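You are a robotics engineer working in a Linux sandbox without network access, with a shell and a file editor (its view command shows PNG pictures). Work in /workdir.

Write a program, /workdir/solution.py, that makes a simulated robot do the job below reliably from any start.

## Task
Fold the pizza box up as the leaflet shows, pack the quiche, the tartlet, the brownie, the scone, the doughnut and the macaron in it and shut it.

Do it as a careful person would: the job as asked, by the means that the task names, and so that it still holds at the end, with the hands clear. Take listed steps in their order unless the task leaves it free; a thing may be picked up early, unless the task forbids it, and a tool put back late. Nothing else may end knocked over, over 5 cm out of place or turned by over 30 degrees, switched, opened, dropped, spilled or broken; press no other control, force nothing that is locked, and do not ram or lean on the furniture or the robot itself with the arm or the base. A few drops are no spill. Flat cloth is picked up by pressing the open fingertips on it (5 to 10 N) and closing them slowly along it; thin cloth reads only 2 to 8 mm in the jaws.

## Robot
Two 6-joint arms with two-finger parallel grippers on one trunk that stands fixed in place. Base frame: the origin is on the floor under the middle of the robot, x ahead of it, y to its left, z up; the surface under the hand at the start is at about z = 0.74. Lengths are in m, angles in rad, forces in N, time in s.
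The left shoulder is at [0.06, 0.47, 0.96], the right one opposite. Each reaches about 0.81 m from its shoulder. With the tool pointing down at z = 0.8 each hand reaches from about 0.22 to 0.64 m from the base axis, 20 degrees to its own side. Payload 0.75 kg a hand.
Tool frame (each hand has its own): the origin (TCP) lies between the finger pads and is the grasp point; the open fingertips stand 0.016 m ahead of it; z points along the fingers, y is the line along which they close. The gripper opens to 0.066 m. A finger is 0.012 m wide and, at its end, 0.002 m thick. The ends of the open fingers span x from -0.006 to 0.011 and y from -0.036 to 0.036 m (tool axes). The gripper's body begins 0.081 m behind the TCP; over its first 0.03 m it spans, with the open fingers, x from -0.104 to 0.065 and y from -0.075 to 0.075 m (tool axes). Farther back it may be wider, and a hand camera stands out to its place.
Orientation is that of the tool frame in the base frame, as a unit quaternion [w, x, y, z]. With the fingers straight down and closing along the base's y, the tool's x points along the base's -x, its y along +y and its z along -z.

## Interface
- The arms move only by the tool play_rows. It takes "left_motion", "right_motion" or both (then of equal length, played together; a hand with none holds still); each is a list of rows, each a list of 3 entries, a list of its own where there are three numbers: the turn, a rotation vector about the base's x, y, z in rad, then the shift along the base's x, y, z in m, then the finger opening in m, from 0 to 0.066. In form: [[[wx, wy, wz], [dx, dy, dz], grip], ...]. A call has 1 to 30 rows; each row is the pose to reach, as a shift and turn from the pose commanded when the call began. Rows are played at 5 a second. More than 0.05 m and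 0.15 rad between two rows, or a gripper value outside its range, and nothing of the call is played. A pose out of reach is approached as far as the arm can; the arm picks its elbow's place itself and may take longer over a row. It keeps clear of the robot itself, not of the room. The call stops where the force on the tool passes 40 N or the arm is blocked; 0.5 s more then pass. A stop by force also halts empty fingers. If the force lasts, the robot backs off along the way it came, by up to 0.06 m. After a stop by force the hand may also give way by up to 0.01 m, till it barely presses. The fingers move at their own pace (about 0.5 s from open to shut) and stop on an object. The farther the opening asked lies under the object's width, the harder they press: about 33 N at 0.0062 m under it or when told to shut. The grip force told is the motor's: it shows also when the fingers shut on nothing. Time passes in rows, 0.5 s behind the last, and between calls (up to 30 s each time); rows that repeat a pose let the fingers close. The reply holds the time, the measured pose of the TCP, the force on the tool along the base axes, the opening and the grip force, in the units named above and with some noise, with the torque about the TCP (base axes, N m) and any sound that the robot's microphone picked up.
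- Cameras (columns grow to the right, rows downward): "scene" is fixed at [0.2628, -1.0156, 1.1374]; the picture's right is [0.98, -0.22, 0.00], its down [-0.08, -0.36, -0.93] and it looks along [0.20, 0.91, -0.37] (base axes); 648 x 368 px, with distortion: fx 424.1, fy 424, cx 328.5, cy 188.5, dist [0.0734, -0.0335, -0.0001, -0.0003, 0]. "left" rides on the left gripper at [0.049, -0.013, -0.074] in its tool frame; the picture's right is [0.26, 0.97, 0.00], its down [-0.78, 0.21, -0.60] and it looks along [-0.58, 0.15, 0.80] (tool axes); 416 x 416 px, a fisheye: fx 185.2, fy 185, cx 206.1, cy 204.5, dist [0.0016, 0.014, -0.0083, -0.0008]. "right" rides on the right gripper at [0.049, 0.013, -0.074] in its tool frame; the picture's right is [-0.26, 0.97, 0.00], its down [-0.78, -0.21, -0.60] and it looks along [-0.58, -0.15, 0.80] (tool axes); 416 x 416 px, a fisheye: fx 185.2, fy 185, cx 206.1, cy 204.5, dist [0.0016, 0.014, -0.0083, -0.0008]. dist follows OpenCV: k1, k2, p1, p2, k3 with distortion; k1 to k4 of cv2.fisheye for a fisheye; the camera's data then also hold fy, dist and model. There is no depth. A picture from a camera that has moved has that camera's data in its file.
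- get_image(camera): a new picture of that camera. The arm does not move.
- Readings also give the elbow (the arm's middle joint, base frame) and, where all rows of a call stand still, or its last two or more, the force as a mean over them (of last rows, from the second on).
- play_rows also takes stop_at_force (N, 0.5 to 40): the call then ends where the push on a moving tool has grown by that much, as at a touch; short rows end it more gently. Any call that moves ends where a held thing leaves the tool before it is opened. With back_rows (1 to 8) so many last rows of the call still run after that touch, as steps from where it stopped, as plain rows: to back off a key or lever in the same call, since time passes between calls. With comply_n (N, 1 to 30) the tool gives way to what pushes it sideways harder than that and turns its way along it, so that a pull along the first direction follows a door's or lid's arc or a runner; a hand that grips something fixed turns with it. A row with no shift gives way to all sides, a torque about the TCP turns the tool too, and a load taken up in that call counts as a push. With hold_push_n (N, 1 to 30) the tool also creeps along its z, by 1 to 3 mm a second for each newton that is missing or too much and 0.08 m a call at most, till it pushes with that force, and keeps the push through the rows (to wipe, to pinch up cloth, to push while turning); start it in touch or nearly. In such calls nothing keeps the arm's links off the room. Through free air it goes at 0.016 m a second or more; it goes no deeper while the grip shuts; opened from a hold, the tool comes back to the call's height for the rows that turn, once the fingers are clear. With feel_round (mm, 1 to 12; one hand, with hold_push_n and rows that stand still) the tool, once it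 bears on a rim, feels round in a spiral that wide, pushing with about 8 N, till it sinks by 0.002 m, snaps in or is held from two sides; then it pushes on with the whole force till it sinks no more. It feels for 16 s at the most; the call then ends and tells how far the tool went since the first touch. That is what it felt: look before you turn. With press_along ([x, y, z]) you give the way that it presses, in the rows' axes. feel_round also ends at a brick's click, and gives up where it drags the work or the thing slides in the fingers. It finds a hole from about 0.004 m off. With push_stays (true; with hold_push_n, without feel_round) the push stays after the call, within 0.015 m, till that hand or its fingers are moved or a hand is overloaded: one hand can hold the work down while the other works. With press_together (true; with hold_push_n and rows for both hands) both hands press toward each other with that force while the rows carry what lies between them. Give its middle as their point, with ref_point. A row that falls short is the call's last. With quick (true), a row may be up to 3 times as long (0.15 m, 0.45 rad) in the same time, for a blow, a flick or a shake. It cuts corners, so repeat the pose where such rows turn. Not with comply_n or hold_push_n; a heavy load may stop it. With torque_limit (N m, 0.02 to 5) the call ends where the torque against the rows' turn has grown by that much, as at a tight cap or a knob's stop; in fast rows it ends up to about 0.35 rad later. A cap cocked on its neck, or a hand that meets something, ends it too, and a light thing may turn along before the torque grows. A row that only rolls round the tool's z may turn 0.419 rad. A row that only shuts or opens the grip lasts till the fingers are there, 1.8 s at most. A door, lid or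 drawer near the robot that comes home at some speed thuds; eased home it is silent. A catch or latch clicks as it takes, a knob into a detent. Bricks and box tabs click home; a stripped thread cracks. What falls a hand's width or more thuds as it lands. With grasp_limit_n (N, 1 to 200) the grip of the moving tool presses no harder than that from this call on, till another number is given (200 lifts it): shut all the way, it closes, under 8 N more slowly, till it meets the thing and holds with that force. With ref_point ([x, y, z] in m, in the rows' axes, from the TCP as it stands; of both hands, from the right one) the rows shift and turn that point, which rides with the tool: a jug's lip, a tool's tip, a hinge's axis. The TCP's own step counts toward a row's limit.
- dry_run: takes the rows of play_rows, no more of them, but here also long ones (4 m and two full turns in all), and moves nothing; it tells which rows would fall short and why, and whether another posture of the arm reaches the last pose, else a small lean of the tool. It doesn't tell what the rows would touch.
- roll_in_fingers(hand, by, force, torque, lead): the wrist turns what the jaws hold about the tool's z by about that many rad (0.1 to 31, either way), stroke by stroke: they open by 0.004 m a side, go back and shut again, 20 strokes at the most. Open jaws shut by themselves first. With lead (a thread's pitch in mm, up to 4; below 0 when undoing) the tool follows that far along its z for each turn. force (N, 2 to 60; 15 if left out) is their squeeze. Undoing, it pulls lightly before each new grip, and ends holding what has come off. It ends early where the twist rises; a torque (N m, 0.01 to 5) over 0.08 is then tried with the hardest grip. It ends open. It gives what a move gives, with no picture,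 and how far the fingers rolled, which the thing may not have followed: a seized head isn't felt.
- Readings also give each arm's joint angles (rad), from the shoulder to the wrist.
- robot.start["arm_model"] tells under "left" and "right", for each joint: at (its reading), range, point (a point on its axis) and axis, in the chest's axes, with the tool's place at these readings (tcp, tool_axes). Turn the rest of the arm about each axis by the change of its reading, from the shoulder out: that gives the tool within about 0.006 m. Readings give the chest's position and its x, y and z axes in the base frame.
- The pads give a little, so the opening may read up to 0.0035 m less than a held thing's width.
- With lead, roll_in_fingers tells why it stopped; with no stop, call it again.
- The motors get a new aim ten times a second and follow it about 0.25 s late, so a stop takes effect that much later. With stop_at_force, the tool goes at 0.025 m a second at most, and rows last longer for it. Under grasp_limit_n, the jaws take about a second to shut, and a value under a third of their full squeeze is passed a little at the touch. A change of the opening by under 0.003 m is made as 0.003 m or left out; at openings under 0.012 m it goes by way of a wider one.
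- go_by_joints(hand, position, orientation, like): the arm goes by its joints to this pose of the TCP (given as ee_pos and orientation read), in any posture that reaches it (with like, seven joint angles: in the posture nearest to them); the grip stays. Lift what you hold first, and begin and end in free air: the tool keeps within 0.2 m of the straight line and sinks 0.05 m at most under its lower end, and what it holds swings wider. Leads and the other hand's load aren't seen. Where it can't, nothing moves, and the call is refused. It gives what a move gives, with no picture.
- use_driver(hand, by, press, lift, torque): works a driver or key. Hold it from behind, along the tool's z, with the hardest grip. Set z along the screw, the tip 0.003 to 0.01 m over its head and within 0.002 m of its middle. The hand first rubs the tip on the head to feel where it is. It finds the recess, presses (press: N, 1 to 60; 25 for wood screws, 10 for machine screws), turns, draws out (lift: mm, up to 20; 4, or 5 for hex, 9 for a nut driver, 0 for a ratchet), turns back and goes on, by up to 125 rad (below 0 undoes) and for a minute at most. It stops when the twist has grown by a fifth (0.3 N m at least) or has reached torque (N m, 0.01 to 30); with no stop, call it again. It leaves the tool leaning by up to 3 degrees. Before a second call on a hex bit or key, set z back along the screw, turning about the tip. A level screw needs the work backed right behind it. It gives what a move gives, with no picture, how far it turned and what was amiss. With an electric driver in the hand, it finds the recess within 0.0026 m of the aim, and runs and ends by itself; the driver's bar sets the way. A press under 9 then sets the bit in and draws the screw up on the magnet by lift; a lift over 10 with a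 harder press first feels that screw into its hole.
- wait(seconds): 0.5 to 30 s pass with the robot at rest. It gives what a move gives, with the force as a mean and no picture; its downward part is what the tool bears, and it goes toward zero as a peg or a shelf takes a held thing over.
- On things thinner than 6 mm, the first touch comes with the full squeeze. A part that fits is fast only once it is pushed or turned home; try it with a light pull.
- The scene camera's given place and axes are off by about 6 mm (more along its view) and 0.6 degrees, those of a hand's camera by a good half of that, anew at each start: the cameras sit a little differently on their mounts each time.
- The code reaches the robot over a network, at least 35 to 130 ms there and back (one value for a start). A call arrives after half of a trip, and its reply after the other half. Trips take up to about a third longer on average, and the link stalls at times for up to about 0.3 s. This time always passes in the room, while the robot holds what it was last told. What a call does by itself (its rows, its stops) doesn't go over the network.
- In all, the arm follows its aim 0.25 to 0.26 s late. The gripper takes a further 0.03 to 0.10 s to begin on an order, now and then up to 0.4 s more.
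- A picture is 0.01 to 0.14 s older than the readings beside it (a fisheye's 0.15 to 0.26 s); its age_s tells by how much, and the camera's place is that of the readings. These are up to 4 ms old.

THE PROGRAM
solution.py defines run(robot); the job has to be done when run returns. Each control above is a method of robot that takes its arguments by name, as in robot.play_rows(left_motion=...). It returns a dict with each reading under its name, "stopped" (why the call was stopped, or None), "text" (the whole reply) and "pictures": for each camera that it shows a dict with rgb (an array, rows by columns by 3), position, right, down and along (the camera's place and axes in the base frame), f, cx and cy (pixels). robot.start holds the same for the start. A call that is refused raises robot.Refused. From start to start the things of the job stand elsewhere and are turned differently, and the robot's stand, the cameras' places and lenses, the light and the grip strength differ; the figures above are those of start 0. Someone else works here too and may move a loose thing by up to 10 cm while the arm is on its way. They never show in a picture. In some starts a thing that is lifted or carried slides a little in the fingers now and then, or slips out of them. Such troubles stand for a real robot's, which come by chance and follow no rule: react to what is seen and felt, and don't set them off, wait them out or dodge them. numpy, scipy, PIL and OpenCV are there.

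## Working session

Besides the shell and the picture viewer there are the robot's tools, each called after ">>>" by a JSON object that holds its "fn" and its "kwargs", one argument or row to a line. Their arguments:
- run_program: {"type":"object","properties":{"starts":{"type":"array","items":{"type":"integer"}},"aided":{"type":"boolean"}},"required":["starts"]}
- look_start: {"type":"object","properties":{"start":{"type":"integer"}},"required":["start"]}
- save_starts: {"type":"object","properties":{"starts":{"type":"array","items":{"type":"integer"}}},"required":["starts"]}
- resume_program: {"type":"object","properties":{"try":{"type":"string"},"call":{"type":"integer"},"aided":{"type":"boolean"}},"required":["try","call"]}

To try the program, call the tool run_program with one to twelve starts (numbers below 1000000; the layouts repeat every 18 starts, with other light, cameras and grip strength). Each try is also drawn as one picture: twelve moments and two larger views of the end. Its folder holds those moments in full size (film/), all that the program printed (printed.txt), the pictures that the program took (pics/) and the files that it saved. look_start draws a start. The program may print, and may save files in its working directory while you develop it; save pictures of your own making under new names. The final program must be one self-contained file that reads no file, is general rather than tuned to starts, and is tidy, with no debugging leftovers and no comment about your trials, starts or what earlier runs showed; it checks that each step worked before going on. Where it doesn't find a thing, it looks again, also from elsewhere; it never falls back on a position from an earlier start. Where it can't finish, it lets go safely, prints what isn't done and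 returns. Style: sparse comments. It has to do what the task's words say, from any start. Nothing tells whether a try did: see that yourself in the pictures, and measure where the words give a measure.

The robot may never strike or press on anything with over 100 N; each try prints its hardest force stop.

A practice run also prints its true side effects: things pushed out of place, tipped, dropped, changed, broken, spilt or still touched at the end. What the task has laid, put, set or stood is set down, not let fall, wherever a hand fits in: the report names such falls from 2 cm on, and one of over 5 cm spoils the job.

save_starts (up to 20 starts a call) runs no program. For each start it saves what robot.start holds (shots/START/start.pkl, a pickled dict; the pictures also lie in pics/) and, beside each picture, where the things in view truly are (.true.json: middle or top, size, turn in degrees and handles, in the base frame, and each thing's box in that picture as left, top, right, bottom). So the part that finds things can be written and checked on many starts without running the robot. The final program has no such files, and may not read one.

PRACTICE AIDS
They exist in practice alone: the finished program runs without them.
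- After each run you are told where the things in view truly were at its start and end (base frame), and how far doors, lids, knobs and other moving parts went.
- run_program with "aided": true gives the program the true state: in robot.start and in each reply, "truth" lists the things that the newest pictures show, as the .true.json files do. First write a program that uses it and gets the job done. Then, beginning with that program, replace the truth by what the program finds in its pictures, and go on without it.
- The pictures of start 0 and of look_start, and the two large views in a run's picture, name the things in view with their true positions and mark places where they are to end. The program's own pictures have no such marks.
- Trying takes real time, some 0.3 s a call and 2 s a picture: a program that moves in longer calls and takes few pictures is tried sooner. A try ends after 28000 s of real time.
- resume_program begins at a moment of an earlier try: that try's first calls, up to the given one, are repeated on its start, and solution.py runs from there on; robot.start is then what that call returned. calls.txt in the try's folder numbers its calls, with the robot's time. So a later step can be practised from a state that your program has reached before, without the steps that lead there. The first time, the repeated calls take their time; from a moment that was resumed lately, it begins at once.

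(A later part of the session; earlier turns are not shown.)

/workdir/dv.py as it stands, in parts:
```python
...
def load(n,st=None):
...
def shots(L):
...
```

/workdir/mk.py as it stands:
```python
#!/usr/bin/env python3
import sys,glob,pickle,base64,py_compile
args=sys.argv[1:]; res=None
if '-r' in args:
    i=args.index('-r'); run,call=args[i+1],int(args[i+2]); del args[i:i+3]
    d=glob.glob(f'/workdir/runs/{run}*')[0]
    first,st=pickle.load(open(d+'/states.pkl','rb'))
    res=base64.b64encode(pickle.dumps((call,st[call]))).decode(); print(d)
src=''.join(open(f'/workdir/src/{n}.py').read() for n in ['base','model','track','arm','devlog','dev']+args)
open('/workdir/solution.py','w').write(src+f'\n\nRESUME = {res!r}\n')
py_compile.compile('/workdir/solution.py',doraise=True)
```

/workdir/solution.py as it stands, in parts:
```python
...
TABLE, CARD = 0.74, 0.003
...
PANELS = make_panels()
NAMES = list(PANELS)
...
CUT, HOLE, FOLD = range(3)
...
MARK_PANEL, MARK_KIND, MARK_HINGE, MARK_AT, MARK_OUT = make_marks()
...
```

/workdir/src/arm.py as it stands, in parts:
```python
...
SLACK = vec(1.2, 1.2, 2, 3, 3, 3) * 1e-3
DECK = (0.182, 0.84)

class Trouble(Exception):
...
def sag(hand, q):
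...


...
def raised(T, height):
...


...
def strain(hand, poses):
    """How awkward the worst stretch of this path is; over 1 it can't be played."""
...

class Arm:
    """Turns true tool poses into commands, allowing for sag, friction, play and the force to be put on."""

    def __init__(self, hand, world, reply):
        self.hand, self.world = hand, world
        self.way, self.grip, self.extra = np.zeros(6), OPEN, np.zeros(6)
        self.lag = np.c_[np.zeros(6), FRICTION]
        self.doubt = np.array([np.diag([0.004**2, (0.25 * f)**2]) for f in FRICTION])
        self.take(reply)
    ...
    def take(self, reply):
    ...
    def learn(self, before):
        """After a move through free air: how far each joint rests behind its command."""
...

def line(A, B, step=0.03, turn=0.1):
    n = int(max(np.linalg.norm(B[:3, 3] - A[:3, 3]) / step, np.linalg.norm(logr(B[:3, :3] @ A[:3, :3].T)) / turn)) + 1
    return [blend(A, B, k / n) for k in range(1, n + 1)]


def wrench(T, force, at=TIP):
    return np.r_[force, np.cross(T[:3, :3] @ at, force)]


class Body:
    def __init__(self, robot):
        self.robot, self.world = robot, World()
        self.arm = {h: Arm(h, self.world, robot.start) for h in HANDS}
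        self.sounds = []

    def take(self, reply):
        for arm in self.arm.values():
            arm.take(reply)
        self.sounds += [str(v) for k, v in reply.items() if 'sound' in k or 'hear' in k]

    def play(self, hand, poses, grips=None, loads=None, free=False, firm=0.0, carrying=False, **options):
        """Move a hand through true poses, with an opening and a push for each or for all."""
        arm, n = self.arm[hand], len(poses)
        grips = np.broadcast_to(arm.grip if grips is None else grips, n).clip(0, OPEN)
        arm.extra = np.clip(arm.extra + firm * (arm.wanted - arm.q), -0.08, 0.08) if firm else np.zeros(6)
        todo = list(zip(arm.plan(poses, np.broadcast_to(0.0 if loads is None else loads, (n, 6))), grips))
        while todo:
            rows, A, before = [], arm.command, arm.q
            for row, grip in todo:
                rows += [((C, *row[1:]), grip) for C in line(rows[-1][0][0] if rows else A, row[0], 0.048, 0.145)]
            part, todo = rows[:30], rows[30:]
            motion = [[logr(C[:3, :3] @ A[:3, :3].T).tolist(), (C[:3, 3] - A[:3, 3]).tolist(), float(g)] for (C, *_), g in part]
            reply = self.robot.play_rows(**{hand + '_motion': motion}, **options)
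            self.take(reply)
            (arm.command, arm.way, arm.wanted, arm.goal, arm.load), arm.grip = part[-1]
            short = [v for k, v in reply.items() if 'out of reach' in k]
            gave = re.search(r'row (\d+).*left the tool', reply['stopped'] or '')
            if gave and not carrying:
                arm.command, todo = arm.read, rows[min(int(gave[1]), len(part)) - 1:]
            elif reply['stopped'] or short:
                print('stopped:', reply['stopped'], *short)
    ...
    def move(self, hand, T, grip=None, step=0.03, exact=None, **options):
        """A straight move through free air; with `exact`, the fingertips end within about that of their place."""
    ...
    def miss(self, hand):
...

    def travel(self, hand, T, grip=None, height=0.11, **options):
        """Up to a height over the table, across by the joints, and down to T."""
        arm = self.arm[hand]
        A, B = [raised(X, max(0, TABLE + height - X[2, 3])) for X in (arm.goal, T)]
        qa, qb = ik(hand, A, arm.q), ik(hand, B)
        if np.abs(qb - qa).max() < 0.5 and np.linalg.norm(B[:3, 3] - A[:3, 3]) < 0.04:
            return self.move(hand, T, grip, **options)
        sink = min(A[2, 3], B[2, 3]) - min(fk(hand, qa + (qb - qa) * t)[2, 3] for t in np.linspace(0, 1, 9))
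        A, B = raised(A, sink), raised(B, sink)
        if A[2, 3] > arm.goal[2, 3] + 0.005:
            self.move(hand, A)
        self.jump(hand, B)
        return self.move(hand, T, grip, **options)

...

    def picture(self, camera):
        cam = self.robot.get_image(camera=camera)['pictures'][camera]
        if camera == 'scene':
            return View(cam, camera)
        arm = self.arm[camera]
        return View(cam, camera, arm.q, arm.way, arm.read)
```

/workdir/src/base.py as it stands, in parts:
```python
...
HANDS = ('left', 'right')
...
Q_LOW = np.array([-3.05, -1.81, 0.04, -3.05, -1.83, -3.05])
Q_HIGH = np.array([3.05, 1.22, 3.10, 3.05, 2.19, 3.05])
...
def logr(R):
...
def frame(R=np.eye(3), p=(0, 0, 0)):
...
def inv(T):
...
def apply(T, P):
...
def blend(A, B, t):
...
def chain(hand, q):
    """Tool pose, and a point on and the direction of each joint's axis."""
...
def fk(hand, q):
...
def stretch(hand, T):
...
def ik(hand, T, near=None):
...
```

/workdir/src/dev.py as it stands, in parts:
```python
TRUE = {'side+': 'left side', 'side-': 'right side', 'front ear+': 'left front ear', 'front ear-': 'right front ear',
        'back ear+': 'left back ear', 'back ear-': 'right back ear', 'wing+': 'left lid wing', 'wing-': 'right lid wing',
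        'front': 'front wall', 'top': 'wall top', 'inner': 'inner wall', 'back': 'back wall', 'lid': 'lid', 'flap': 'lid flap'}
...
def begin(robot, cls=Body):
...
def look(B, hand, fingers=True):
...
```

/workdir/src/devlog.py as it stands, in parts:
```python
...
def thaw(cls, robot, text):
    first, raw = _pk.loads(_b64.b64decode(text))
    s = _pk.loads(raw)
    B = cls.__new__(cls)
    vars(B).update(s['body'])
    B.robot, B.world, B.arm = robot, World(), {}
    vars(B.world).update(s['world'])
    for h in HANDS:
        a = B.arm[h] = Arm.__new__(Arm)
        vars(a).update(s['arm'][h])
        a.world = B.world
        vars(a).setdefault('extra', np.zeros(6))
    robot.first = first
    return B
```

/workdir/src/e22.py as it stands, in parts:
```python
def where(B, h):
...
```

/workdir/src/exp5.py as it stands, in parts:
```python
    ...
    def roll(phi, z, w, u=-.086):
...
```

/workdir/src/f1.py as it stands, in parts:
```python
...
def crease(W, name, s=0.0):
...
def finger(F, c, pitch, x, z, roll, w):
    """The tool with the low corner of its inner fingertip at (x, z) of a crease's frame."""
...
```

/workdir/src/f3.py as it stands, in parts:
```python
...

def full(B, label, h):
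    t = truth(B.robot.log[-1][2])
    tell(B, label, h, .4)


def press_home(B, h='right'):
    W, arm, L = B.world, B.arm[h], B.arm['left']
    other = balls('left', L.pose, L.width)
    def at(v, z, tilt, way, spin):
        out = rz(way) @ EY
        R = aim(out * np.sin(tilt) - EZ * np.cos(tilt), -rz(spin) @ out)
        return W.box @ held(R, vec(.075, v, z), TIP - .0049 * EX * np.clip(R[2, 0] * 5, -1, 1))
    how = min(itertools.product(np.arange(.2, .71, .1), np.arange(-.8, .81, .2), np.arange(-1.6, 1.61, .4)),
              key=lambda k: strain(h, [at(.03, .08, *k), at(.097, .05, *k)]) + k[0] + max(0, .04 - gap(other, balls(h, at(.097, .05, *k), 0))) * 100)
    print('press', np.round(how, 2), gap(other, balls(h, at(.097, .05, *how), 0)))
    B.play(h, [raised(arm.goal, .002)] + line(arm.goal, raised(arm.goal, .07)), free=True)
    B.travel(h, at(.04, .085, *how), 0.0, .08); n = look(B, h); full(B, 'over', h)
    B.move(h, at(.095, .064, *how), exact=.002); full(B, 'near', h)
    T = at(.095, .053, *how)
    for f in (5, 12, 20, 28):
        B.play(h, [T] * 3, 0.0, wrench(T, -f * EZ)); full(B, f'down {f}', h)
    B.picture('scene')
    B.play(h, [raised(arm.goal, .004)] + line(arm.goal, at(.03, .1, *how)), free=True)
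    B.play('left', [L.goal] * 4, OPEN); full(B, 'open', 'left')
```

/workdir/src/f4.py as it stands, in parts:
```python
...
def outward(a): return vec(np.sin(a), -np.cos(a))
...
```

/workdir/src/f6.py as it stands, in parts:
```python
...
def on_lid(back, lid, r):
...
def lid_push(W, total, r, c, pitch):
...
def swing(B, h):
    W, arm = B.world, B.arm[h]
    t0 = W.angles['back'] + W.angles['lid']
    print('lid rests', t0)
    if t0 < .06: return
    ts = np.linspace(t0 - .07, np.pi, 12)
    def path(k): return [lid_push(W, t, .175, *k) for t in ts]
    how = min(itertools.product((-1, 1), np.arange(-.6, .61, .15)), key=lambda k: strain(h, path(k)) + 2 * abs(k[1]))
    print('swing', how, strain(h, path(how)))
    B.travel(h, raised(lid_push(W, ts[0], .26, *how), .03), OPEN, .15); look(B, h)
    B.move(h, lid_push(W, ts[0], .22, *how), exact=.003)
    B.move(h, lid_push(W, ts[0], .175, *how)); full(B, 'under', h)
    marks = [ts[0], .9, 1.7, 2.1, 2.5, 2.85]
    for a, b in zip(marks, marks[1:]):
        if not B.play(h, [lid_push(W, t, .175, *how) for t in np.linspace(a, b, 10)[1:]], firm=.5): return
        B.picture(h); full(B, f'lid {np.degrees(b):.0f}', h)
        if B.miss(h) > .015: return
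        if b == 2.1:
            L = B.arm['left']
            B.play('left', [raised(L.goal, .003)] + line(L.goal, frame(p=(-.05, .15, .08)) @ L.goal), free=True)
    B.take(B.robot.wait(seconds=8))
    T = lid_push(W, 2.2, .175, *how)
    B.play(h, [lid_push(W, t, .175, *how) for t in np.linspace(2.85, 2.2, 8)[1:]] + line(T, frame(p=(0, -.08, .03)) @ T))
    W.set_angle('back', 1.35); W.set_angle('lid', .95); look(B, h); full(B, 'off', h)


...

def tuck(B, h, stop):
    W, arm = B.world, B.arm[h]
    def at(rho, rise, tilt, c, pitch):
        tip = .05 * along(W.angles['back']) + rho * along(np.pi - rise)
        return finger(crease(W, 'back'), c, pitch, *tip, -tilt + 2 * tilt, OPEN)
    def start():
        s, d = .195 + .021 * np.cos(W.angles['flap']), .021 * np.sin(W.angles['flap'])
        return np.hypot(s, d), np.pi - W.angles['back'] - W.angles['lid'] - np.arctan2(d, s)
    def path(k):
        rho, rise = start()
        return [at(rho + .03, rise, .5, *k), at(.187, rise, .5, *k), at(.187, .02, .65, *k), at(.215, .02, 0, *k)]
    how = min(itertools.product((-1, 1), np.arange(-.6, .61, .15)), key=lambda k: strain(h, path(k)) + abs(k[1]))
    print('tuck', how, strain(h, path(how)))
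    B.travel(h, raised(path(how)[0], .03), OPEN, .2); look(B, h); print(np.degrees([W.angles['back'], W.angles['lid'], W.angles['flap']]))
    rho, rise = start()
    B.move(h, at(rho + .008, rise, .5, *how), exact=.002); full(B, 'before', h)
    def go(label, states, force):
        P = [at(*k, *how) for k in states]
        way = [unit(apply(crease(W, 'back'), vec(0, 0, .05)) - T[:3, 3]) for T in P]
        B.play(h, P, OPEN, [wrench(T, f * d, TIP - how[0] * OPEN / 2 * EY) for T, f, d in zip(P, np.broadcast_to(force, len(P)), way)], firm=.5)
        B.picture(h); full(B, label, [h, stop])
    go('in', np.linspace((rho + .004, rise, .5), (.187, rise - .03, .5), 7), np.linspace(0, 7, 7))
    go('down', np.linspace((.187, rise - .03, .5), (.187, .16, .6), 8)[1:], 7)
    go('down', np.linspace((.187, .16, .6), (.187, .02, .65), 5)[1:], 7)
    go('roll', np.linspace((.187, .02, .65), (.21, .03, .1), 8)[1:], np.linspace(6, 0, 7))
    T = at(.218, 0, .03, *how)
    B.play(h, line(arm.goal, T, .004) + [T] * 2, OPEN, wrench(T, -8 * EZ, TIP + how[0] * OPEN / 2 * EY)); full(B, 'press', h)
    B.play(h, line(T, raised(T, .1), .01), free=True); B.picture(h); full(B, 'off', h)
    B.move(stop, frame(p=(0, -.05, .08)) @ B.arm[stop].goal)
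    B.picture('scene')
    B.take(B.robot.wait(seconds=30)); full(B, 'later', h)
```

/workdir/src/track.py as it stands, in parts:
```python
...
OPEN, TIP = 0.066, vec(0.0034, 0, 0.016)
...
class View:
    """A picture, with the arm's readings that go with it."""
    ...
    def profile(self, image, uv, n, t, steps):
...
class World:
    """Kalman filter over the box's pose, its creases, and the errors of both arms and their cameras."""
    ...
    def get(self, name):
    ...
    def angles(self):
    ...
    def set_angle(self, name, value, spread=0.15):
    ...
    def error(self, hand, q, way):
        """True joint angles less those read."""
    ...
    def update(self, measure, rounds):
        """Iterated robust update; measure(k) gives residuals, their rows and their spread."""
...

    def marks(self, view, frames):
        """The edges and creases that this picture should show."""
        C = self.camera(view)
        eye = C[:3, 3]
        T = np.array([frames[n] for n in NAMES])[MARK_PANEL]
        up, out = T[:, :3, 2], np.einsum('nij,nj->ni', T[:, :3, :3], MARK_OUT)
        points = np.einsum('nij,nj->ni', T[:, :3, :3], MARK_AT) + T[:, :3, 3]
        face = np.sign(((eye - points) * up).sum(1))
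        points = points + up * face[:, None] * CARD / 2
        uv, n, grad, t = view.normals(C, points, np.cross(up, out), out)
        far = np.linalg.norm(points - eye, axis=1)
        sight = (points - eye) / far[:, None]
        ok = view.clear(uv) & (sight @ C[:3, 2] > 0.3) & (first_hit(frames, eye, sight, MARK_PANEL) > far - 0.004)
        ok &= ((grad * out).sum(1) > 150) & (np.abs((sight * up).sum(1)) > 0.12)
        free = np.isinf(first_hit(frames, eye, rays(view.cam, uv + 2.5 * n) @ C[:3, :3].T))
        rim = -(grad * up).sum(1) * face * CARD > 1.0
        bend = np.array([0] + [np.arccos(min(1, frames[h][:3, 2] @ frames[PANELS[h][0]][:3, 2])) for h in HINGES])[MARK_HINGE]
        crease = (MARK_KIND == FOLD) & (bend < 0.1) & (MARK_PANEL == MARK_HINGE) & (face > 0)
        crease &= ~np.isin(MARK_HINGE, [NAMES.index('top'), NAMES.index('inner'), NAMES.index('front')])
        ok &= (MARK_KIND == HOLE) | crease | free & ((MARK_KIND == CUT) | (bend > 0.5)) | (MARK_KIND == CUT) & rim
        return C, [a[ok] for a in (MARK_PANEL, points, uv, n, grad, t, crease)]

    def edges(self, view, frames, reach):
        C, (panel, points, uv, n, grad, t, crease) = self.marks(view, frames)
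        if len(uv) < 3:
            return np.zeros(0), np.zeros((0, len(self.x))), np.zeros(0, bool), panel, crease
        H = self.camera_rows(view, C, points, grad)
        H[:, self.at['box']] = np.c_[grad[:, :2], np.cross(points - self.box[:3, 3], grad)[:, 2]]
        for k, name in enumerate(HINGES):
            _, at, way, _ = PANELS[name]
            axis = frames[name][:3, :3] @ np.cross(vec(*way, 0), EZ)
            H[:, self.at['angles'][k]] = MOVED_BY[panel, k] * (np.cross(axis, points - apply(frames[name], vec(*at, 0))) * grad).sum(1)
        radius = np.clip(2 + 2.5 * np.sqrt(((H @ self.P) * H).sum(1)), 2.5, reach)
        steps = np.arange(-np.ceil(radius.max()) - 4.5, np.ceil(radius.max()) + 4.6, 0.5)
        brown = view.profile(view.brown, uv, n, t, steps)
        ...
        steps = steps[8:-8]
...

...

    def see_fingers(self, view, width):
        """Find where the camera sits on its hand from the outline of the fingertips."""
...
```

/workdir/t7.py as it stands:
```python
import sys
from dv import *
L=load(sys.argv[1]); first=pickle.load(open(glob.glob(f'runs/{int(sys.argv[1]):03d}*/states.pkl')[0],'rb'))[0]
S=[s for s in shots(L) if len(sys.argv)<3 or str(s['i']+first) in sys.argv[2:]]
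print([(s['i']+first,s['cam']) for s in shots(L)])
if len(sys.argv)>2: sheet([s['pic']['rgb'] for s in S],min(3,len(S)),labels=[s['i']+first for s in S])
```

View /workdir/v/a.png

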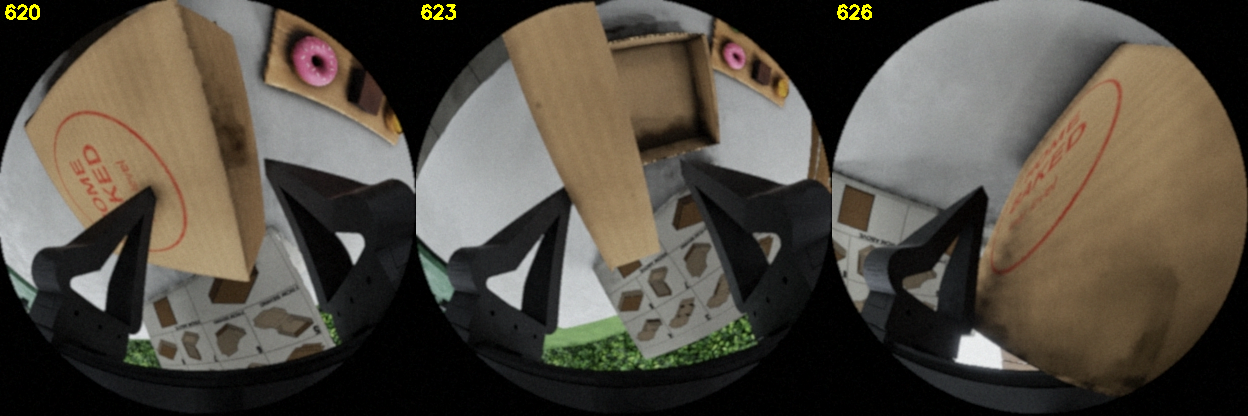

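```bash
cd /workdir; python3 - <<'E'
s=open('src/f6.py').read()
i=s.index("    marks = [ts[0], .9"); j=s.index("def tuck")
s=s[:i]+'''    marks = [ts[0], .9, 1.7, 2.15]
    for a, b in zip(marks, marks[1:]):
        if not B.play(h, [lid_push(W, t, .175, *how) for t in np.linspace(a, b, 10)[1:]], firm=.5): return
        B.picture(h); full(B, f'lid {np.degrees(b):.0f}', h)
        if B.miss(h) > .015: return


def let_go(B, h, how):
    W = B.world
    B.take(B.robot.wait(seconds=5))
    B.play(h, [lid_push(W, t, r, *how) for t, r in np.r_[np.linspace((2.15, .175), (1.45, .18), 9)[1:], np.linspace((1.45, .18), (1.3, .25), 5)[1:]]], free=True)
    W.set_angle('back', 1.0); W.set_angle('lid', .2); look(B, h); full(B, 'off', h); print(np.degrees([W.angles['back'], W.angles['lid'], W.angles['flap']]))


def clamp(B, h):
    W, arm = B.world, B.arm[h]
    b0, l0 = W.angles['back'], W.angles['lid']
    def at(total, c, pitch, out=0):
        lid = max(l0, total - 1.57)
        tilt = np.interp(total, [1, 1.6, 2.6], [1.05, .75, .65])
        return finger(crease(W, 'back'), c, pitch, *(on_lid(total - lid, lid, .06) + (out + .001) * outward(total)), -tilt, OPEN)
    def path(k): return [at(b0 + l0, *k, .05)] + [at(t, *k) for t in np.linspace(b0 + l0, 2.7, 6)]
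    how = min(itertools.product((-1, 1), np.arange(-.6, .61, .15)), key=lambda k: strain(h, path(k)) + 2 * abs(k[1]))
    print('clamp', how, strain(h, path(how)))
    B.travel(h, at(b0 + l0, *how, .06), OPEN, .3); look(B, h); print(np.degrees([W.angles['back'], W.angles['lid'], W.angles['flap']]))
    b0, l0 = W.angles['back'], W.angles['lid']
    B.move(h, at(b0 + l0, *how, .005), exact=.003)
    marks = [b0 + l0, 1.8, 2.2, 2.5, 2.7]
    for a, b in zip(marks, marks[1:]):
        if not B.play(h, [at(t, *how) for t in np.linspace(a, b, 8)[1:]], firm=.6): return
        B.picture(h); full(B, f'lid {np.degrees(b):.0f}', h)
        if b == 2.5:
            L = B.arm['left']
            B.play('left', [raised(L.goal, .003)] + line(L.goal, frame(p=(0, .06, .06)) @ L.goal), free=True)
    W.set_angle('back', 1.55, .05); W.set_angle('lid', 1.1, .08)


'''+s[j:]
s=s.replace("    print('swing', how","    B.how = how\n    print('swing', how").replace("ts = np.linspace(t0 - .07, np.pi, 12)","ts = np.linspace(t0 - .07, 2.15, 9)")
s=s.replace("    B.travel(h, raised(path(how)[0], .03), OPEN, .2); look","    if strain(h, path(how)) > 1.5: return\n    B.travel(h, raised(path(how)[0], .03), OPEN, .13); look")
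s=s.replace("B.move(stop, frame(p=(0, -.05, .08)) @ B.arm[stop].goal)","B.move(stop, B.arm[stop].goal @ frame(p=(0, 0, -.1)))")
open('src/f6.py','w').write(s)
E
cat > src/e30.py <<'E'


def job(robot):
    B = begin(robot); W = B.world
    let_go(B, 'right', (-1, 0))
    clamp(B, 'right')
    tuck(B, 'left', 'right')
E
./mk.py f1 f2 f3 f4 f5 f6 e30 -r 047 615
```

```text
/workdir/runs/047_start15
```

>>> {"fn": "resume_program", "kwargs": {
  "try": "047_start15",
  "call": 615,
  "aided": true
}}

```text
start 15: the program ran to its end; ended at 966 s after 37 calls; force stops 2, the hardest at 45 N; side effects: none; picture: runs/048_start15/film.png
truly, at the start (base frame, m): pizza box middle [0.385, -0.156, 0.741], turned -178.0 degrees; quiche middle [0.52, 0.246, 0.759], turned 143.0 degrees; pizza box inside top [0.385, -0.158, 0.743], turned -178.0 degrees; tartlet middle [0.454, 0.294, 0.759], turned 143.0 degrees; brownie middle [0.471, 0.18, 0.76], turned 143.0 degrees; scone middle [0.405, 0.229, 0.763], turned 143.0 degrees; doughnut middle [0.422, 0.114, 0.761], turned 143.0 degrees; macaron middle [0.356, 0.163, 0.761], turned 143.0 degrees; pastry board middle [0.438, 0.204, 0.745], turned 143.0 degrees; pizza box right front ear middle [0.26, -0.033, 0.741], turned to -0.0 degrees (shut 90.0, open 0.0); pizza box right side middle [0.263, -0.16, 0.741], turned to 0.0 degrees (shut 90.0, open 0.0); pizza box front wall middle [0.381, -0.03, 0.741], turned to -0.0 degrees (shut 90.0, open 0.0); pizza box inner wall middle [0.379, 0.027, 0.741], turned to 0.0 degrees (shut 90.0, open 0.0); pizza box wall top middle [0.38, -0.001, 0.741], turned to -0.0 degrees (shut 90.0, open 0.0); pizza box right back ear middle [0.267, -0.286, 0.741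], turned to 0.0 degrees (shut 90.0, open 0.0); pizza box left front ear middle [0.503, -0.026, 0.741], turned to -0.0 degrees (shut 90.0, open 0.0)
truly, at the end (base frame, m): pizza box middle [0.43, -0.117, 0.741], turned 168.0 degrees; quiche middle [0.52, 0.246, 0.759], turned 143.0 degrees; pizza box inside top [0.43, -0.119, 0.743], turned 168.0 degrees; tartlet middle [0.454, 0.294, 0.759], turned 143.0 degrees; brownie middle [0.471, 0.18, 0.76], turned 143.0 degrees; scone middle [0.405, 0.229, 0.763], turned 143.0 degrees; doughnut middle [0.422, 0.114, 0.761], turned 143.0 degrees; macaron middle [0.356, 0.163, 0.761], turned 143.0 degrees; pizza box right back ear middle [0.342, -0.199, 0.767], turned to 89.9 degrees (shut 90.0, open 0.0); pizza box back wall middle [0.403, -0.241, 0.742], turned to 0.2 degrees (shut 90.0, open 0.0); pizza box left back ear middle [0.477, -0.228, 0.767], turned to 90.0 degrees (shut 90.0, open 0.0); pizza box right side middle [0.336, -0.097, 0.767], turned to 88.7 degrees (shut 90.0, open 0.0); pizza box left side middle [0.525, -0.138, 0.767], turned to 88.7 degrees (shut 90.0, open 0.0); pizza box lid middle [0.377, -0.359, 0.756], turned to 8.2 degrees (shut 90.0, open 0.0); pizza box inner wall middle [0.451, -0.025, 0.768], turned to 98.2 degrees (shut 90.0, open 0.0); pizza box wall top middle [0.452, -0.021, 0.792], turned to 80.9 degrees (shut 90.0, open 0.0)
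truly, parts that move: pizza box right front ear turns from 90 (shut) to 0 (open) degrees: -0 at the start, -0 to 89.6 on the way, 89.6 at the end; pizza box right side turns from 90 (shut) to 0 (open) degrees: 0 at the start, 0 to 88.8 on the way, 88.7 at the end; pizza box front wall turns from 90 (shut) to 0 (open) degrees: -0 at the start, -0 to 90.4 on the way, 89.5 at the end; pizza box inner wall turns from 90 (shut) to 0 (open) degrees: 0 at the start, 0 to 98.2 on the way, 98.2 at the end; pizza box wall top turns from 90 (shut) to 0 (open) degrees: -0 at the start, -0 to 80.9 on the way, 80.9 at the end; pizza box right back ear turns from 90 (shut) to 0 (open) degrees: 0 at the start, 0 to 89.9 on the way, 89.9 at the end; pizza box left front ear turns from 90 (shut) to 0 (open) degrees: -0 at the start, -0 to -0 on the way, -0 at the end; pizza box left lid wing turns from 90 (shut) to 0 (open) degrees: 87.8 at the start, 87.8 to 87.8 on the way, 87.8 at the end
618 off: s+=89 s-=89 fe-=90 front=90 top=81 inner=98 lid=10 flap=78 box(431,-118,742,-13,t0) r(-1,-1,4) w66 g0 F(2,1,1)
[60.1459 10.9512 77.8512]
clamp (-1, np.float64(1.1102230246251565e-16)) 0.1312567137819336
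[ 61.2347   4.1823 102.2   ]
624 lid 103: be+=90 be-=90 r(1,-0,-0) w66 g0 F(-2,-0,1)
626 lid 126: r(-1,0,-1) w66 g0 F(-1,-1,1)
628 lid 143: r(-0,1,-0) w66 g0 F(-2,-1,1)
631 lid 155: r(1,0,1) w66 g0 F(-1,-1,1)
tuck (1, np.float64(0.4500000000000003)) 0.6683285062219768
[ -0.0608  61.442  102.2   ]
637 before: lid=8 l(-89,151,-38) w66 g0 F(1,-3,-1)
639 in: l(-78,154,-37) w66 g0 F(-1,3,-0) r(1,2,1) w66 g0 F(-1,-1,1)
641 down: l(-28,-74,95) w66 g0 F(-2,-9,23) r(-8,2,-12) w66 g0 F(4,6,-18)
643 down: l(-29,-79,111) w66 g1 F(-9,-10,36) r(-11,-0,-20) w66 g0 F(8,11,-30)
stopped: stopped in row 2 (left hand): the force on the tool passed its limit at 45 N (the readings are from after the stop) (hand on the other arm); the commanded pose is now the measured one
645 roll: l(0,0,0) w66 g0 F(-1,1,-0) r(-14,-0,-25) w66 g0 F(1,1,-1)
stopped: None row 9 (row 9: joint 2 at its end (1 is at the shoulder); short by 0.004 m and 0.017 rad)
647 press: l(0,0,0) w66 g0 F(-11,-2,32)
stopped: None row 1 (row 1: joint 2 at its end (1 is at the shoulder); short by 0.033 m and 0.07 rad)
649 off: l(0,0,0) w66 g0 F(-8,-14,35)
stopped: stopped in row 1 (left hand): the force on the tool passed its limit at 40 N (the readings are from after the stop) (hand on the other arm); the commanded pose is now the measured one
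652 later: l(-0,-0,4) w66 g0 F(-1,3,0)
```

```bash
cd /workdir; cp src/arm.py src/arm_v2.py; python3 - <<'E'
s=open('src/arm.py').read()
# hull + strain replaced by sphere model
i=s.index('HULL = '); j=s.index('class Arm:')
s=s[:i]+'''def line(A, B, step=0.03, turn=0.1):
    n = int(max(np.linalg.norm(B[:3, 3] - A[:3, 3]) / step, np.linalg.norm(logr(B[:3, :3] @ A[:3, :3].T)) / turn)) + 1
    return [blend(A, B, k / n) for k in range(1, n + 1)]


def through(poses, step=0.03, turn=0.1):
    return [T for A, B in zip(poses, poses[1:]) for T in line(A, B, step, turn)]


def backed(T, distance):
    return T @ frame(p=(0, 0, -distance))


def wrench(T, force, at=TIP):
    return np.r_[force, np.cross(T[:3, :3] @ at, force)]


def strain(hand, poses):
    """How awkward the worst stretch of this path is; over 1 it can't be played."""
    worst, q = 0, None
    for T in poses[:1] + through(poses, 0.06, 0.25):
        last, q = q, ik(hand, T, q)
        worst = max(worst, (stretch(hand, T) - 0.53) / 0.06, (0.4 - np.minimum(q - Q_LOW, Q_HIGH - q).min()) / 0.3,
                    (0.45 - q[4]) / 0.4, 0 if last is None else (np.abs(q - last).max() - 0.3) / 0.5)
    return worst


FINGER = np.array([(.003, .003, .008, .006), (.002, .006, -.007, .010), (0, .009, -.025, .015), (0, .012, -.048, .022)])
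PALM = np.array([(.05, 0, -.08, .025), (-.045, 0, -.125, .025), (-.083, 0, -.115, .03), (0, 0, -.13, .036), (0, 0, -.17, .04),
                 (0, 0, -.21, .04), (.005, .02, -.095, .026), (.005, -.02, -.095, .026)])


def balls(hand, T, width):
    """Spheres that stand for the hand and forearm, from the fingertips back."""
    fingers = [(x, s * (width / 2 + y), z, r) for x, y, z, r in FINGER for s in (-1, 1)]
    tool = np.vstack([fingers, [(.005, s * max(.04, width / 2 + .021), -.092, .022) for s in (-1, 1)], PALM])
    on = chain(hand, ik(hand, T))[1]
    return np.vstack([np.c_[apply(T, tool[:, :3]), tool[:, 3]], np.c_[np.linspace(on[3], on[2], 6)[1:], np.full(5, .04)]])


def gap(a, b):
    return (np.linalg.norm(a[:, None, :3] - b[:, :3], axis=2) - a[:, None, 3] - b[:, 3]).min()


def slab_gap(spheres, T, shape):
    """The least distance from spheres to a flat convex outline in the frame T."""
    p, shape = apply(inv(T), spheres[:, :3]), np.array(shape)
    side = np.roll(shape, -1, 0) - shape
    side = side / np.linalg.norm(side, axis=1)[:, None]
    outside = (side[:, 1] * (p[:, :1] - shape[:, 0]) - side[:, 0] * (p[:, 1:2] - shape[:, 1])).max(1)
    return (np.hypot(outside.clip(0), p[:, 2]) - spheres[:, 3]).min()


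'''+s[j:]
i=s.rindex('def line('); j=s.index('class Body:')
s=s[:i]+s[j:]
i=s.index('    def travel('); j=s.index('    def picture(')
s=s[:i]+'''    def room(self, hand, poses, width=OPEN, skip=(), tips=0, frames=None):
        """The least gap to anything, leaving out the panels `skip` and the first `tips` spheres of each finger."""
        spheres = np.vstack([balls(hand, T, w)[2 * tips:] for T, w in zip(poses, np.broadcast_to(width, len(poses)))])
        other, frames = self.arm[OTHER[hand]], frames or self.world.frames()
        x, z, r = spheres[:, 0], spheres[:, 2], spheres[:, 3]
        gaps = [slab_gap(spheres, frames[n], PANELS[n][3]) for n in NAMES if n not in skip]
        gaps += [(z - r).min() - TABLE, (np.hypot((x - DECK[0]).clip(0), (z - DECK[1]).clip(0)) - r).min()]
        gaps += [gap(spheres, balls(other.hand, other.pose, other.width)) - 0.01]
        return min(gaps + [slab_gap(spheres, T, shape) for T, shape in self.fixtures])

    def cost(self, hand, poses, width=OPEN, margin=0.012, tips=3, **options):
        awkward = strain(hand, poses)
        if awkward > 3:
            return 10 + awkward
        return awkward + 3 * max(0, awkward - 0.9) + max(0, margin - self.room(hand, poses, width, tips=tips, **options)) * 100

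    def travel(self, hand, T, grip=None, **options):
        """To T by the safest of a few ways: out of the present place, across by the joints, and in."""
        arm = self.arm[hand]
        width = max(arm.width, grip or 0)

        def ways(X):
            return [[X]] + [[X, raised(X, h)] for h in (0.03, 0.07, 0.12, 0.2)] + \\
                   [[X, backed(X, d), raised(backed(X, d), h)] for d in (0.04, 0.09) for h in (0, 0.06, 0.14)]

        def rated(X, w):
            least = min(0.015, self.room(hand, [X], w, tips=1) - 0.002)
            return [(max(0, strain(hand, P) - max(0.9, strain(hand, [X]))) * 10 + len(through(P)) * 0.01 +
                     max(0, least - self.room(hand, [X] + through(P, 0.015), w, tips=1)) * 300, P) for P in ways(X)]

        def across(A, B):
            return [fk(hand, q) for q in np.linspace(ik(hand, A, arm.q), ik(hand, B), 14)]

        pairs = sorted(((a + b, out, back) for a, out in rated(arm.goal, arm.width) for b, back in rated(T, width)), key=lambda k: k[0])
        best = (np.inf,)
        for base, out, back in pairs:
            if base < best[0]:
                total = base + max(0, 0.03 - self.room(hand, across(out[-1], back[-1]), width)) * 60
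                best = min(best, (total, out, back), key=lambda k: k[0])
        _, out, back = best
        if best[0] > 1.2: print('travel cost', hand, round(best[0], 2), len(out), len(back))  #dev
        if len(out) > 1:
            self.play(hand, through(out), free=True)
        try:
            self.jump(hand, back[-1])
        except self.robot.Refused:
            print('refused')  #dev
            self.play(hand, across(out[-1], back[-1]), free=True)
        if len(back) > 2:
            self.move(hand, back[1], grip)
        self.move(hand, T, grip, **options)

    def jump(self, hand, T):
        """Go by the joints, which also makes the commanded pose known again."""
        arm = self.arm[hand]
        q = ik(hand, T) - self.world.error(hand, ik(hand, T), 0)
        q = q + sag(hand, q)
        C, before = fk(hand, q), arm.q
        x, y, z, w = Rot.from_matrix(C[:3, :3]).as_quat()
        self.take(self.robot.go_by_joints(hand=hand, position=C[:3, 3].tolist(), orientation=[w, x, y, z],
                                          like=np.insert(q, 2, 0).tolist()))
        arm.way = np.where(np.abs(arm.q - before) > 0.01, np.sign(arm.q - before), arm.way)
        arm.command, arm.goal, arm.wanted, arm.load, arm.extra = C, arm.pose, arm.q, np.zeros(6), np.zeros(6)
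        arm.learn(before)

'''+s[j:]
s=s.replace("self.sounds = []\n","self.sounds, self.fixtures = [], []\n",1).replace("DECK = (0.182, 0.84)","DECK = (0.175, 0.84)\nOTHER = dict(zip(HANDS, HANDS[::-1]))")
open('src/arm.py','w').write(s)
s=open('src/devlog.py').read()
s=s.replace("    robot.first = first\n","    robot.first = first\n    vars(B).setdefault('fixtures', [])\n")
open('src/devlog.py','w').write(s)
import re
for f in ('f1','f2','f4','f5','f6'):
    s=open(f'src/{f}.py').read()
    s=re.sub(r"(B\.travel\(.*?), \.\d+\)(;|\n)",lambda m:m[1]+')'+m[2],s)
    open(f'src/{f}.py','w').write(s)
s=open('src/f3.py').read()
open('src/f3.py','w').write('\n\n'+s[s.index('def full'):s.index('def press_home')])
s=open('src/f6.py').read()
s=s.replace("    b0, l0 = W.angles['back'], W.angles['lid']\n    B.move(h, at(b0","    b0, l0 = W.angles['back'], W.angles['lid']\n    if b0 < .6: raise Trouble('fell')\n    B.move(h, at(b0")
s=s.replace("    rho, rise = start()\n    B.move(","    rho, rise = start()\n    if rise > .6: raise Trouble('open')\n    B.move(")
open('src/f6.py','w').write(s)
E
grep -n "B.travel" src/f[1-6].py | cut -c1-150 | head -20; ./mk.py f1 f2 f3 f4 f5 f6 e30 -r 047 615
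```

```text
src/f1.py:47:    B.travel(h, at(out - a, .03, low, w0), w0); look(B, h)
src/f1.py:73:    B.travel(h, at(-a, .06, 0, OPEN), OPEN)
src/f1.py:120:    B.travel(h, B.world.box @ held(aim(-EZ + .3 * unit((B.world.box[:3, 3] - SHOULDER[h]) * [1, 1, 0]), SIGN[h] * -EY - .5 * EX), vec(-.
src/f2.py:14:    B.travel(h, at(.06, tilt), 0.0); look(B, h, False)
src/f2.py:50:    B.travel(h, *at(-.3, .045)); look(B, h)
src/f2.py:70:    B.travel(h, at(W.box, c, pitch, .05)); look(B, h)
src/f4.py:42:    B.travel(h, *straddle(W, *states[0], *how)[:2]); look(B, h); B.picture('right')
src/f4.py:80:    B.travel(h, *straddle(W, *path()[0], *how)[:2]); look(B, h); B.picture('right')
src/f5.py:71:        B.travel(h, self.at(self.plan(want)[0], .035 + .03 * np.sin(self.t0), 0, OPEN), OPEN); look(B, h)
src/f6.py:12:    B.travel(h, on_wall(W, .09, c, lean), OPEN); look(B, h)
src/f6.py:30:    B.travel(h, at(0, *how, .05)); look(B, h)
src/f6.py:58:    B.travel(h, raised(lid_push(W, ts[0], .26, *how), .03), OPEN); look(B, h)
src/f6.py:85:    B.travel(h, at(b0 + l0, *how, .06), OPEN); look(B, h); print(np.degrees([W.angles['back'], W.angles['lid'], W.angles['flap']]))
src/f6.py:113:    B.travel(h, raised(path(how)[0], .03), OPEN); look(B, h); print(np.degrees([W.angles['back'], W.angles['lid'], W.angles['flap']]))
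/workdir/runs/047_start15
```

>>> {"fn": "resume_program", "kwargs": {
  "try": "047_start15",
  "call": 615,
  "aided": true
}}

```text
start 15: the program crashed; ended at 914 s after 20 calls; force stops 0; side effects: none; picture: runs/049_start15/film.png
truly, at the start (base frame, m): pizza box middle [0.385, -0.156, 0.741], turned -178.0 degrees; quiche middle [0.52, 0.246, 0.759], turned 143.0 degrees; pizza box inside top [0.385, -0.158, 0.743], turned -178.0 degrees; tartlet middle [0.454, 0.294, 0.759], turned 143.0 degrees; brownie middle [0.471, 0.18, 0.76], turned 143.0 degrees; scone middle [0.405, 0.229, 0.763], turned 143.0 degrees; doughnut middle [0.422, 0.114, 0.761], turned 143.0 degrees; macaron middle [0.356, 0.163, 0.761], turned 143.0 degrees; pastry board middle [0.438, 0.204, 0.745], turned 143.0 degrees; pizza box right front ear middle [0.26, -0.033, 0.741], turned to -0.0 degrees (shut 90.0, open 0.0); pizza box right side middle [0.263, -0.16, 0.741], turned to 0.0 degrees (shut 90.0, open 0.0); pizza box front wall middle [0.381, -0.03, 0.741], turned to -0.0 degrees (shut 90.0, open 0.0); pizza box inner wall middle [0.379, 0.027, 0.741], turned to 0.0 degrees (shut 90.0, open 0.0); pizza box wall top middle [0.38, -0.001, 0.741], turned to -0.0 degrees (shut 90.0, open 0.0); pizza box right back ear middle [0.267, -0.286, 0.741], turned to 0.0 degrees (shut 90.0, open 0.0); pizza box left front ear middle [0.503, -0.026, 0.741], turned to -0.0 degrees (shut 90.0, open 0.0)
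truly, at the end (base frame, m): pizza box middle [0.431, -0.118, 0.741], turned 167.0 degrees; quiche middle [0.52, 0.246, 0.759], turned 143.0 degrees; pizza box inside top [0.43, -0.12, 0.743], turned 167.0 degrees; tartlet middle [0.454, 0.294, 0.759], turned 143.0 degrees; brownie middle [0.471, 0.18, 0.76], turned 143.0 degrees; scone middle [0.405, 0.229, 0.763], turned 143.0 degrees; doughnut middle [0.422, 0.114, 0.761], turned 143.0 degrees; macaron middle [0.356, 0.163, 0.761], turned 143.0 degrees; pizza box left back ear middle [0.477, -0.229, 0.767], turned to 90.0 degrees (shut 90.0, open 0.0); pizza box right back ear middle [0.342, -0.199, 0.767], turned to 89.9 degrees (shut 90.0, open 0.0); pizza box back wall middle [0.403, -0.242, 0.742], turned to 0.0 degrees (shut 90.0, open 0.0); pizza box left side middle [0.525, -0.139, 0.767], turned to 88.8 degrees (shut 90.0, open 0.0); pizza box right side middle [0.336, -0.097, 0.767], turned to 88.8 degrees (shut 90.0, open 0.0); pizza box wall top middle [0.452, -0.022, 0.792], turned to 80.9 degrees (shut 90.0, open 0.0); pizza box inner wall middle [0.451, -0.026, 0.768], turned to 98.2 degrees (shut 90.0, open 0.0); pizza box front wall middle [0.453, -0.019, 0.767], turned to 89.5 degrees (shut 90.0, open 0.0)
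truly, parts that move: pizza box right front ear turns from 90 (shut) to 0 (open) degrees: -0 at the start, -0 to 89.6 on the way, 89.6 at the end; pizza box right side turns from 90 (shut) to 0 (open) degrees: 0 at the start, 0 to 88.8 on the way, 88.8 at the end; pizza box front wall turns from 90 (shut) to 0 (open) degrees: -0 at the start, -0 to 89.5 on the way, 89.5 at the end; pizza box inner wall turns from 90 (shut) to 0 (open) degrees: 0 at the start, 0 to 98.2 on the way, 98.2 at the end; pizza box wall top turns from 90 (shut) to 0 (open) degrees: -0 at the start, -0 to 80.9 on the way, 80.9 at the end; pizza box right back ear turns from 90 (shut) to 0 (open) degrees: 0 at the start, 0 to 89.9 on the way, 89.9 at the end; pizza box left front ear turns from 90 (shut) to 0 (open) degrees: -0 at the start, -0 to -0 on the way, -0 at the end; pizza box lid flap turns from 90 (shut) to 0 (open) degrees: 77.2 at the start, 77.2 to 98.4 on the way, 98.4 at the end
618 off: s+=89 s-=89 fe-=90 front=90 top=81 inner=98 lid=10 flap=78 box(431,-118,741,-13,t0) r(-1,-0,4) w66 g0 F(2,1,1)
[55.032  14.8375 77.9126]
clamp (-1, np.float64(1.1102230246251565e-16)) 0.028949511817122464
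[57.1787  2.6795 98.4   ]
624 lid 103: be+=90 be-=90 r(1,0,-0) w66 g0 F(-2,-2,0)
626 lid 126: r(0,-0,1) w66 g0 F(-2,-1,1)
628 lid 143: r(1,0,-1) w66 g0 F(-1,-1,2)
631 lid 155: r(0,0,1) w66 g0 F(-2,-1,1)
tuck (1, np.float64(0.4500000000000003)) 0.6542737019347822
[-0.5689 59.9769 98.4   ]
Traceback (most recent call last):
  File "solution.py", line 935, in run
    job(robot)
    ~~~^^^^^^^
  File "solution.py", line 1483, in job
    tuck(B, 'left', 'right')
    ~~~~^^^^^^^^^^^^^^^^^^^^
  File "solution.py", line 1460, in tuck
    if rise > .6: raise Trouble('open')
                  ^^^^^^^^^^^^^^^^^^^^^
<run_path>.Trouble: open
```

```bash
cd /workdir; python3 t7.py 49 618 621 | tail -1; tail -22 runs/049*/calls.txt | cut -c1-150 | head -8; python3 - <<'E'
from dv import *
L=load(49)
for i,(n,kw,r,_) in enumerate(L[:8]):
    t={x['name']:x for x in r.get('truth',[])}
    print(i+615,n,r.get('right_ee_pos'),r.get('right_joint angles'),[(k[10:],t[k]['now'],t[k]['centre']) for k in t if k in('pizza box lid flap',)])
E
```

```text
[(618, 'right'), (621, 'right'), (624, 'right'), (626, 'right'), (628, 'right'), (631, 'right'), (635, 'left')]
614 882.1 s play_rows
615 882.2 s get_image
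616 888.1 s wait
617 891.1 s play_rows
618 891.2 s get_image
619 893.7 s go_by_joints
620 895.7 s play_rows
621 896.0 s get_image
615 start [0.4366, -0.1069, 0.9667] [0.726, 0.522, 0.0, 1.136, 0.11, 1.37, 0.944] [('lid flap', 77.2, [0.434, -0.104, 0.958])]
616 wait [0.4369, -0.1061, 0.9668] [0.726, 0.524, 0.0, 1.133, 0.11, 1.37, 0.946] [('lid flap', 77.2, [0.434, -0.103, 0.958])]
617 play_rows [0.3938, -0.2823, 1.0571] [0.361, -0.052, 0.0, 1.681, 0.3, 1.337, 0.545] [('lid flap', 77.9, [0.373, -0.376, 0.927])]
618 get_image None None [('lid flap', 77.9, [0.373, -0.376, 0.927])]
619 go_by_joints [0.3859, -0.3552, 1.004] [-0.152, -0.098, 0.0, 2.175, 1.047, 1.232, -0.393] [('lid flap', 77.9, [0.373, -0.376, 0.927])]
620 play_rows [0.3853, -0.3585, 0.7994] [-0.159, 0.476, 0.0, 2.325, 1.407, 0.96, -1.143] [('lid flap', 98.1, [0.356, -0.451, 0.771])]
621 get_image None None [('lid flap', 98.4, [0.356, -0.451, 0.77])]
622 play_rows [0.3977, -0.3039, 0.8171] [-0.007, 0.485, 0.0, 2.306, 1.595, 1.007, -1.169] []
```

View /workdir/v/a.png

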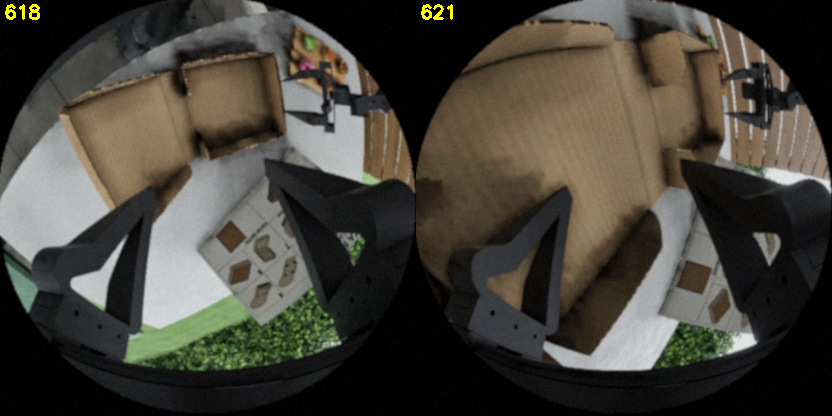

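```bash
cd /workdir; cp src/track.py src/track_v1.py; python3 - <<'E'
s=open('src/track.py').read()
s=s.replace("def marks(self, view, frames):","def marks(self, view, frames, faint=False):")
s=s.replace("""        ok &= (MARK_KIND == HOLE) | crease | free & ((MARK_KIND == CUT) | (bend > 0.5)) | (MARK_KIND == CUT) & rim
        return C, [a[ok] for a in (MARK_PANEL, points, uv, n, grad, t, crease)]
""","""        ok &= (MARK_KIND == HOLE) | crease | free & ((MARK_KIND == CUT) | (bend > 0.5)) | (MARK_KIND == CUT) & (rim | faint)
        return C, [a[ok] for a in (MARK_PANEL, points, uv, n, grad, t, crease, free)]
""")
s=s.replace("C, (panel, points, uv, n, grad, t, crease) = self.marks(view, frames)","C, (panel, points, uv, n, grad, t, crease, _) = self.marks(view, frames)")
s=s.replace("    def see_fingers(","""    def likeness(self, view, frames, slack=1.5):
        \"\"\"How well the picture bears out the edges that it would show with the panels so.\"\"\"
        _, (_, _, uv, n, _, t, crease, free) = self.marks(view, frames, True)
        if len(uv) < 3:
            return 0.0
        steps = np.arange(-slack - 1, slack + 1.1, 0.5)
        brown, bright = [view.profile(image, uv, n, t, steps) for image in (view.brown, view.bright)]
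        drop = ((brown[:, :-4] - brown[:, 4:]) / (0.5 * brown[:, :-4].clip(0) + 25)).max(1)
        step = np.abs(np.log((bright[:, :-4] + 15) / (bright[:, 4:] + 15))).max(1)
        score = np.where(free, np.clip(drop / 0.3, 0, 1) - 0.5, 0.7 * (np.clip(step / 0.2, 0, 1) - 0.5))
        return (score * np.minimum(1, np.linalg.norm(t, axis=1) * 0.005 / 3))[~crease].sum()

    def see_fingers(""")
open('src/track.py','w').write(s)
E
cat > lib.py <<'E'
from dv import *
import types,time
def build(*mods):
    src=''.join(open(f'/workdir/src/{n}.py').read() for n in ('base','model','track','arm','devlog','dev')+mods)
    m=types.ModuleType('sol'); m.RESUME=None; exec(compile(src,'sol','exec'),m.__dict__); return m
def views(m,run,st=None):
    d=glob.glob(f'/workdir/runs/{int(run):03d}_start{"*" if st is None else st}')[0]
    L=pickle.load(open(d+'/log.pkl','rb')); first,S=pickle.load(open(d+'/states.pkl','rb'))
    for s in shots(L):
        n=s['i']+first
        if n not in S: continue
        a=pickle.loads(S[n]); W=m.World(); vars(W).update(a['world'])
        if s['cam']=='scene': v=m.View(s['pic'],'scene')
        else:
            k=a['arm'][s['cam']]; v=m.View(s['pic'],s['cam'],k['q'],k['way'],k['read'])
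        yield n,W,v,{k:np.radians(s['truth']['pizza box '+t]['now']) for k,t in m.TRUE.items() if 'pizza box '+t in s['truth']},a,s
E
cat > t8.py <<'E'
from lib import *
m=build()
for run in sys.argv[1:]:
    last={}
    for n,W,v,T,a,s in views(m,run):
        if v.hand=='scene': continue
        out=''
        for k,t in T.items():
            if k in last and abs(last[k]-t)>.06 or k in last and last.get('again')==k:
                g=np.radians(np.arange(0,130,2.5)); t0=time.time()
                sc=np.array([W.likeness(v,W.frames(**{k:x})) for x in g]); b=g[sc.argmax()]
                second=sc[np.abs(g-b)>.2].max()
                out+=f' {k} {np.degrees(t):.0f}>{np.degrees(b):.0f} ({sc.max()-second:.0f})'+('!!' if abs(b-t)>.09 else ''); last['again']=k if abs(last[k]-t)>.06 else None
        last.update(T)
        if out: print(run,n,out,end=' |')
    print()
print(time.time()-t0)
E
python3 t8.py 22 23 24 29 39 40 41 42 43
```

```text
22 68  side+ 4>0 (2) |22 70  side+ 4>2 (4) |22 77  side+ 26>32 (5)!! |22 79  side+ 26>30 (1) |22 88  side+ 42>40 (19) |22 98  side+ 74>70 (23) |22 109  side+ 80>75 (34) |22 113  side+ 80>22 (1)!! |
23 138  back ear- 90>92 (5) |23 151  back ear+ 90>90 (2) |23 155  back ear+ 90>0 (0)!! |23 166  front ear+ 93>92 (9) |23 185  front ear- 91>90 (8) |23 192  front ear- 91>90 (7) |23 199  top 8>15 (7)!! inner 8>15 (7)!! |23 201  inner 8>12 (8) |23 208  inner 22>25 (11) |23 210  inner 22>25 (10) |23 217  inner 43>42 (9) |23 225  inner 72>72 (6) |23 227  inner 72>68 (3) |23 237  front 25>25 (21) |23 241  front 25>63 (1)!! |23 283  front ear+ 88>102 (1)!! front 52>53 (45) top 27>28 (16) |
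24 289  front 52>53 (43) top 31>30 (12) inner 73>115 (3)!! |
29 228  front 31>32 (10) top 53>72 (1)!! inner 13>128 (13)!! |
39 417  flap 25>32 (5)!! |39 419  flap 25>32 (1)!! |39 430  flap 28>32 (7) |39 432  flap 28>30 (2) |
40 355  wing- 26>30 (14) |40 357  wing- 26>30 (13) |40 365  wing- 34>38 (12) |40 367  wing- 34>38 (11) |40 377  wing- 60>63 (6) |40 379  wing- 60>60 (7) |40 388  wing- 79>95 (6)!! |40 391  wing- 79>115 (1)!! |40 400  flap 20>30 (8)!! |40 402  flap 20>22 (2) |40 419  flap 27>32 (7) |40 421  flap 27>30 (1) |
41 352  wing- 18>25 (11)!! |41 354  wing- 18>25 (10)!! |41 364  wing- 37>40 (12) |41 366  wing- 37>40 (13) |41 377  wing- 48>50 (12) |41 379  wing- 48>50 (9) |41 390  wing- 81>88 (2)!! |41 392  wing- 81>82 (7) |41 403  wing- 96>100 (11) |41 406  wing- 96>115 (2)!! |41 414  flap 18>20 (1) |41 416  flap 18>20 (1) |41 426  flap 33>38 (9) |41 428  flap 33>30 (3) |41 437  flap 55>58 (22) |41 439  flap 55>53 (22) |41 449  flap 78>75 (15) |41 451  flap 78>75 (17) |41 462  flap 96>118 (7)!! |
42 474  wing+ 8>0 (0)!! |42 476  wing+ 8>0 (0)!! |42 484  wing+ 22>30 (1)!! |42 486  wing+ 22>30 (0)!! |42 498  wing+ 32>30 (8) |42 500  wing+ 32>30 (1) |42 512  wing+ 40>38 (12) |42 515  wing+ 40>35 (4)!! |
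43 548  wing+ 60>55 (10) |43 551  wing+ 60>58 (15) |43 563  wing+ 86>82 (10) |43 565  wing+ 86>85 (14) |
0.7460536956787109
```

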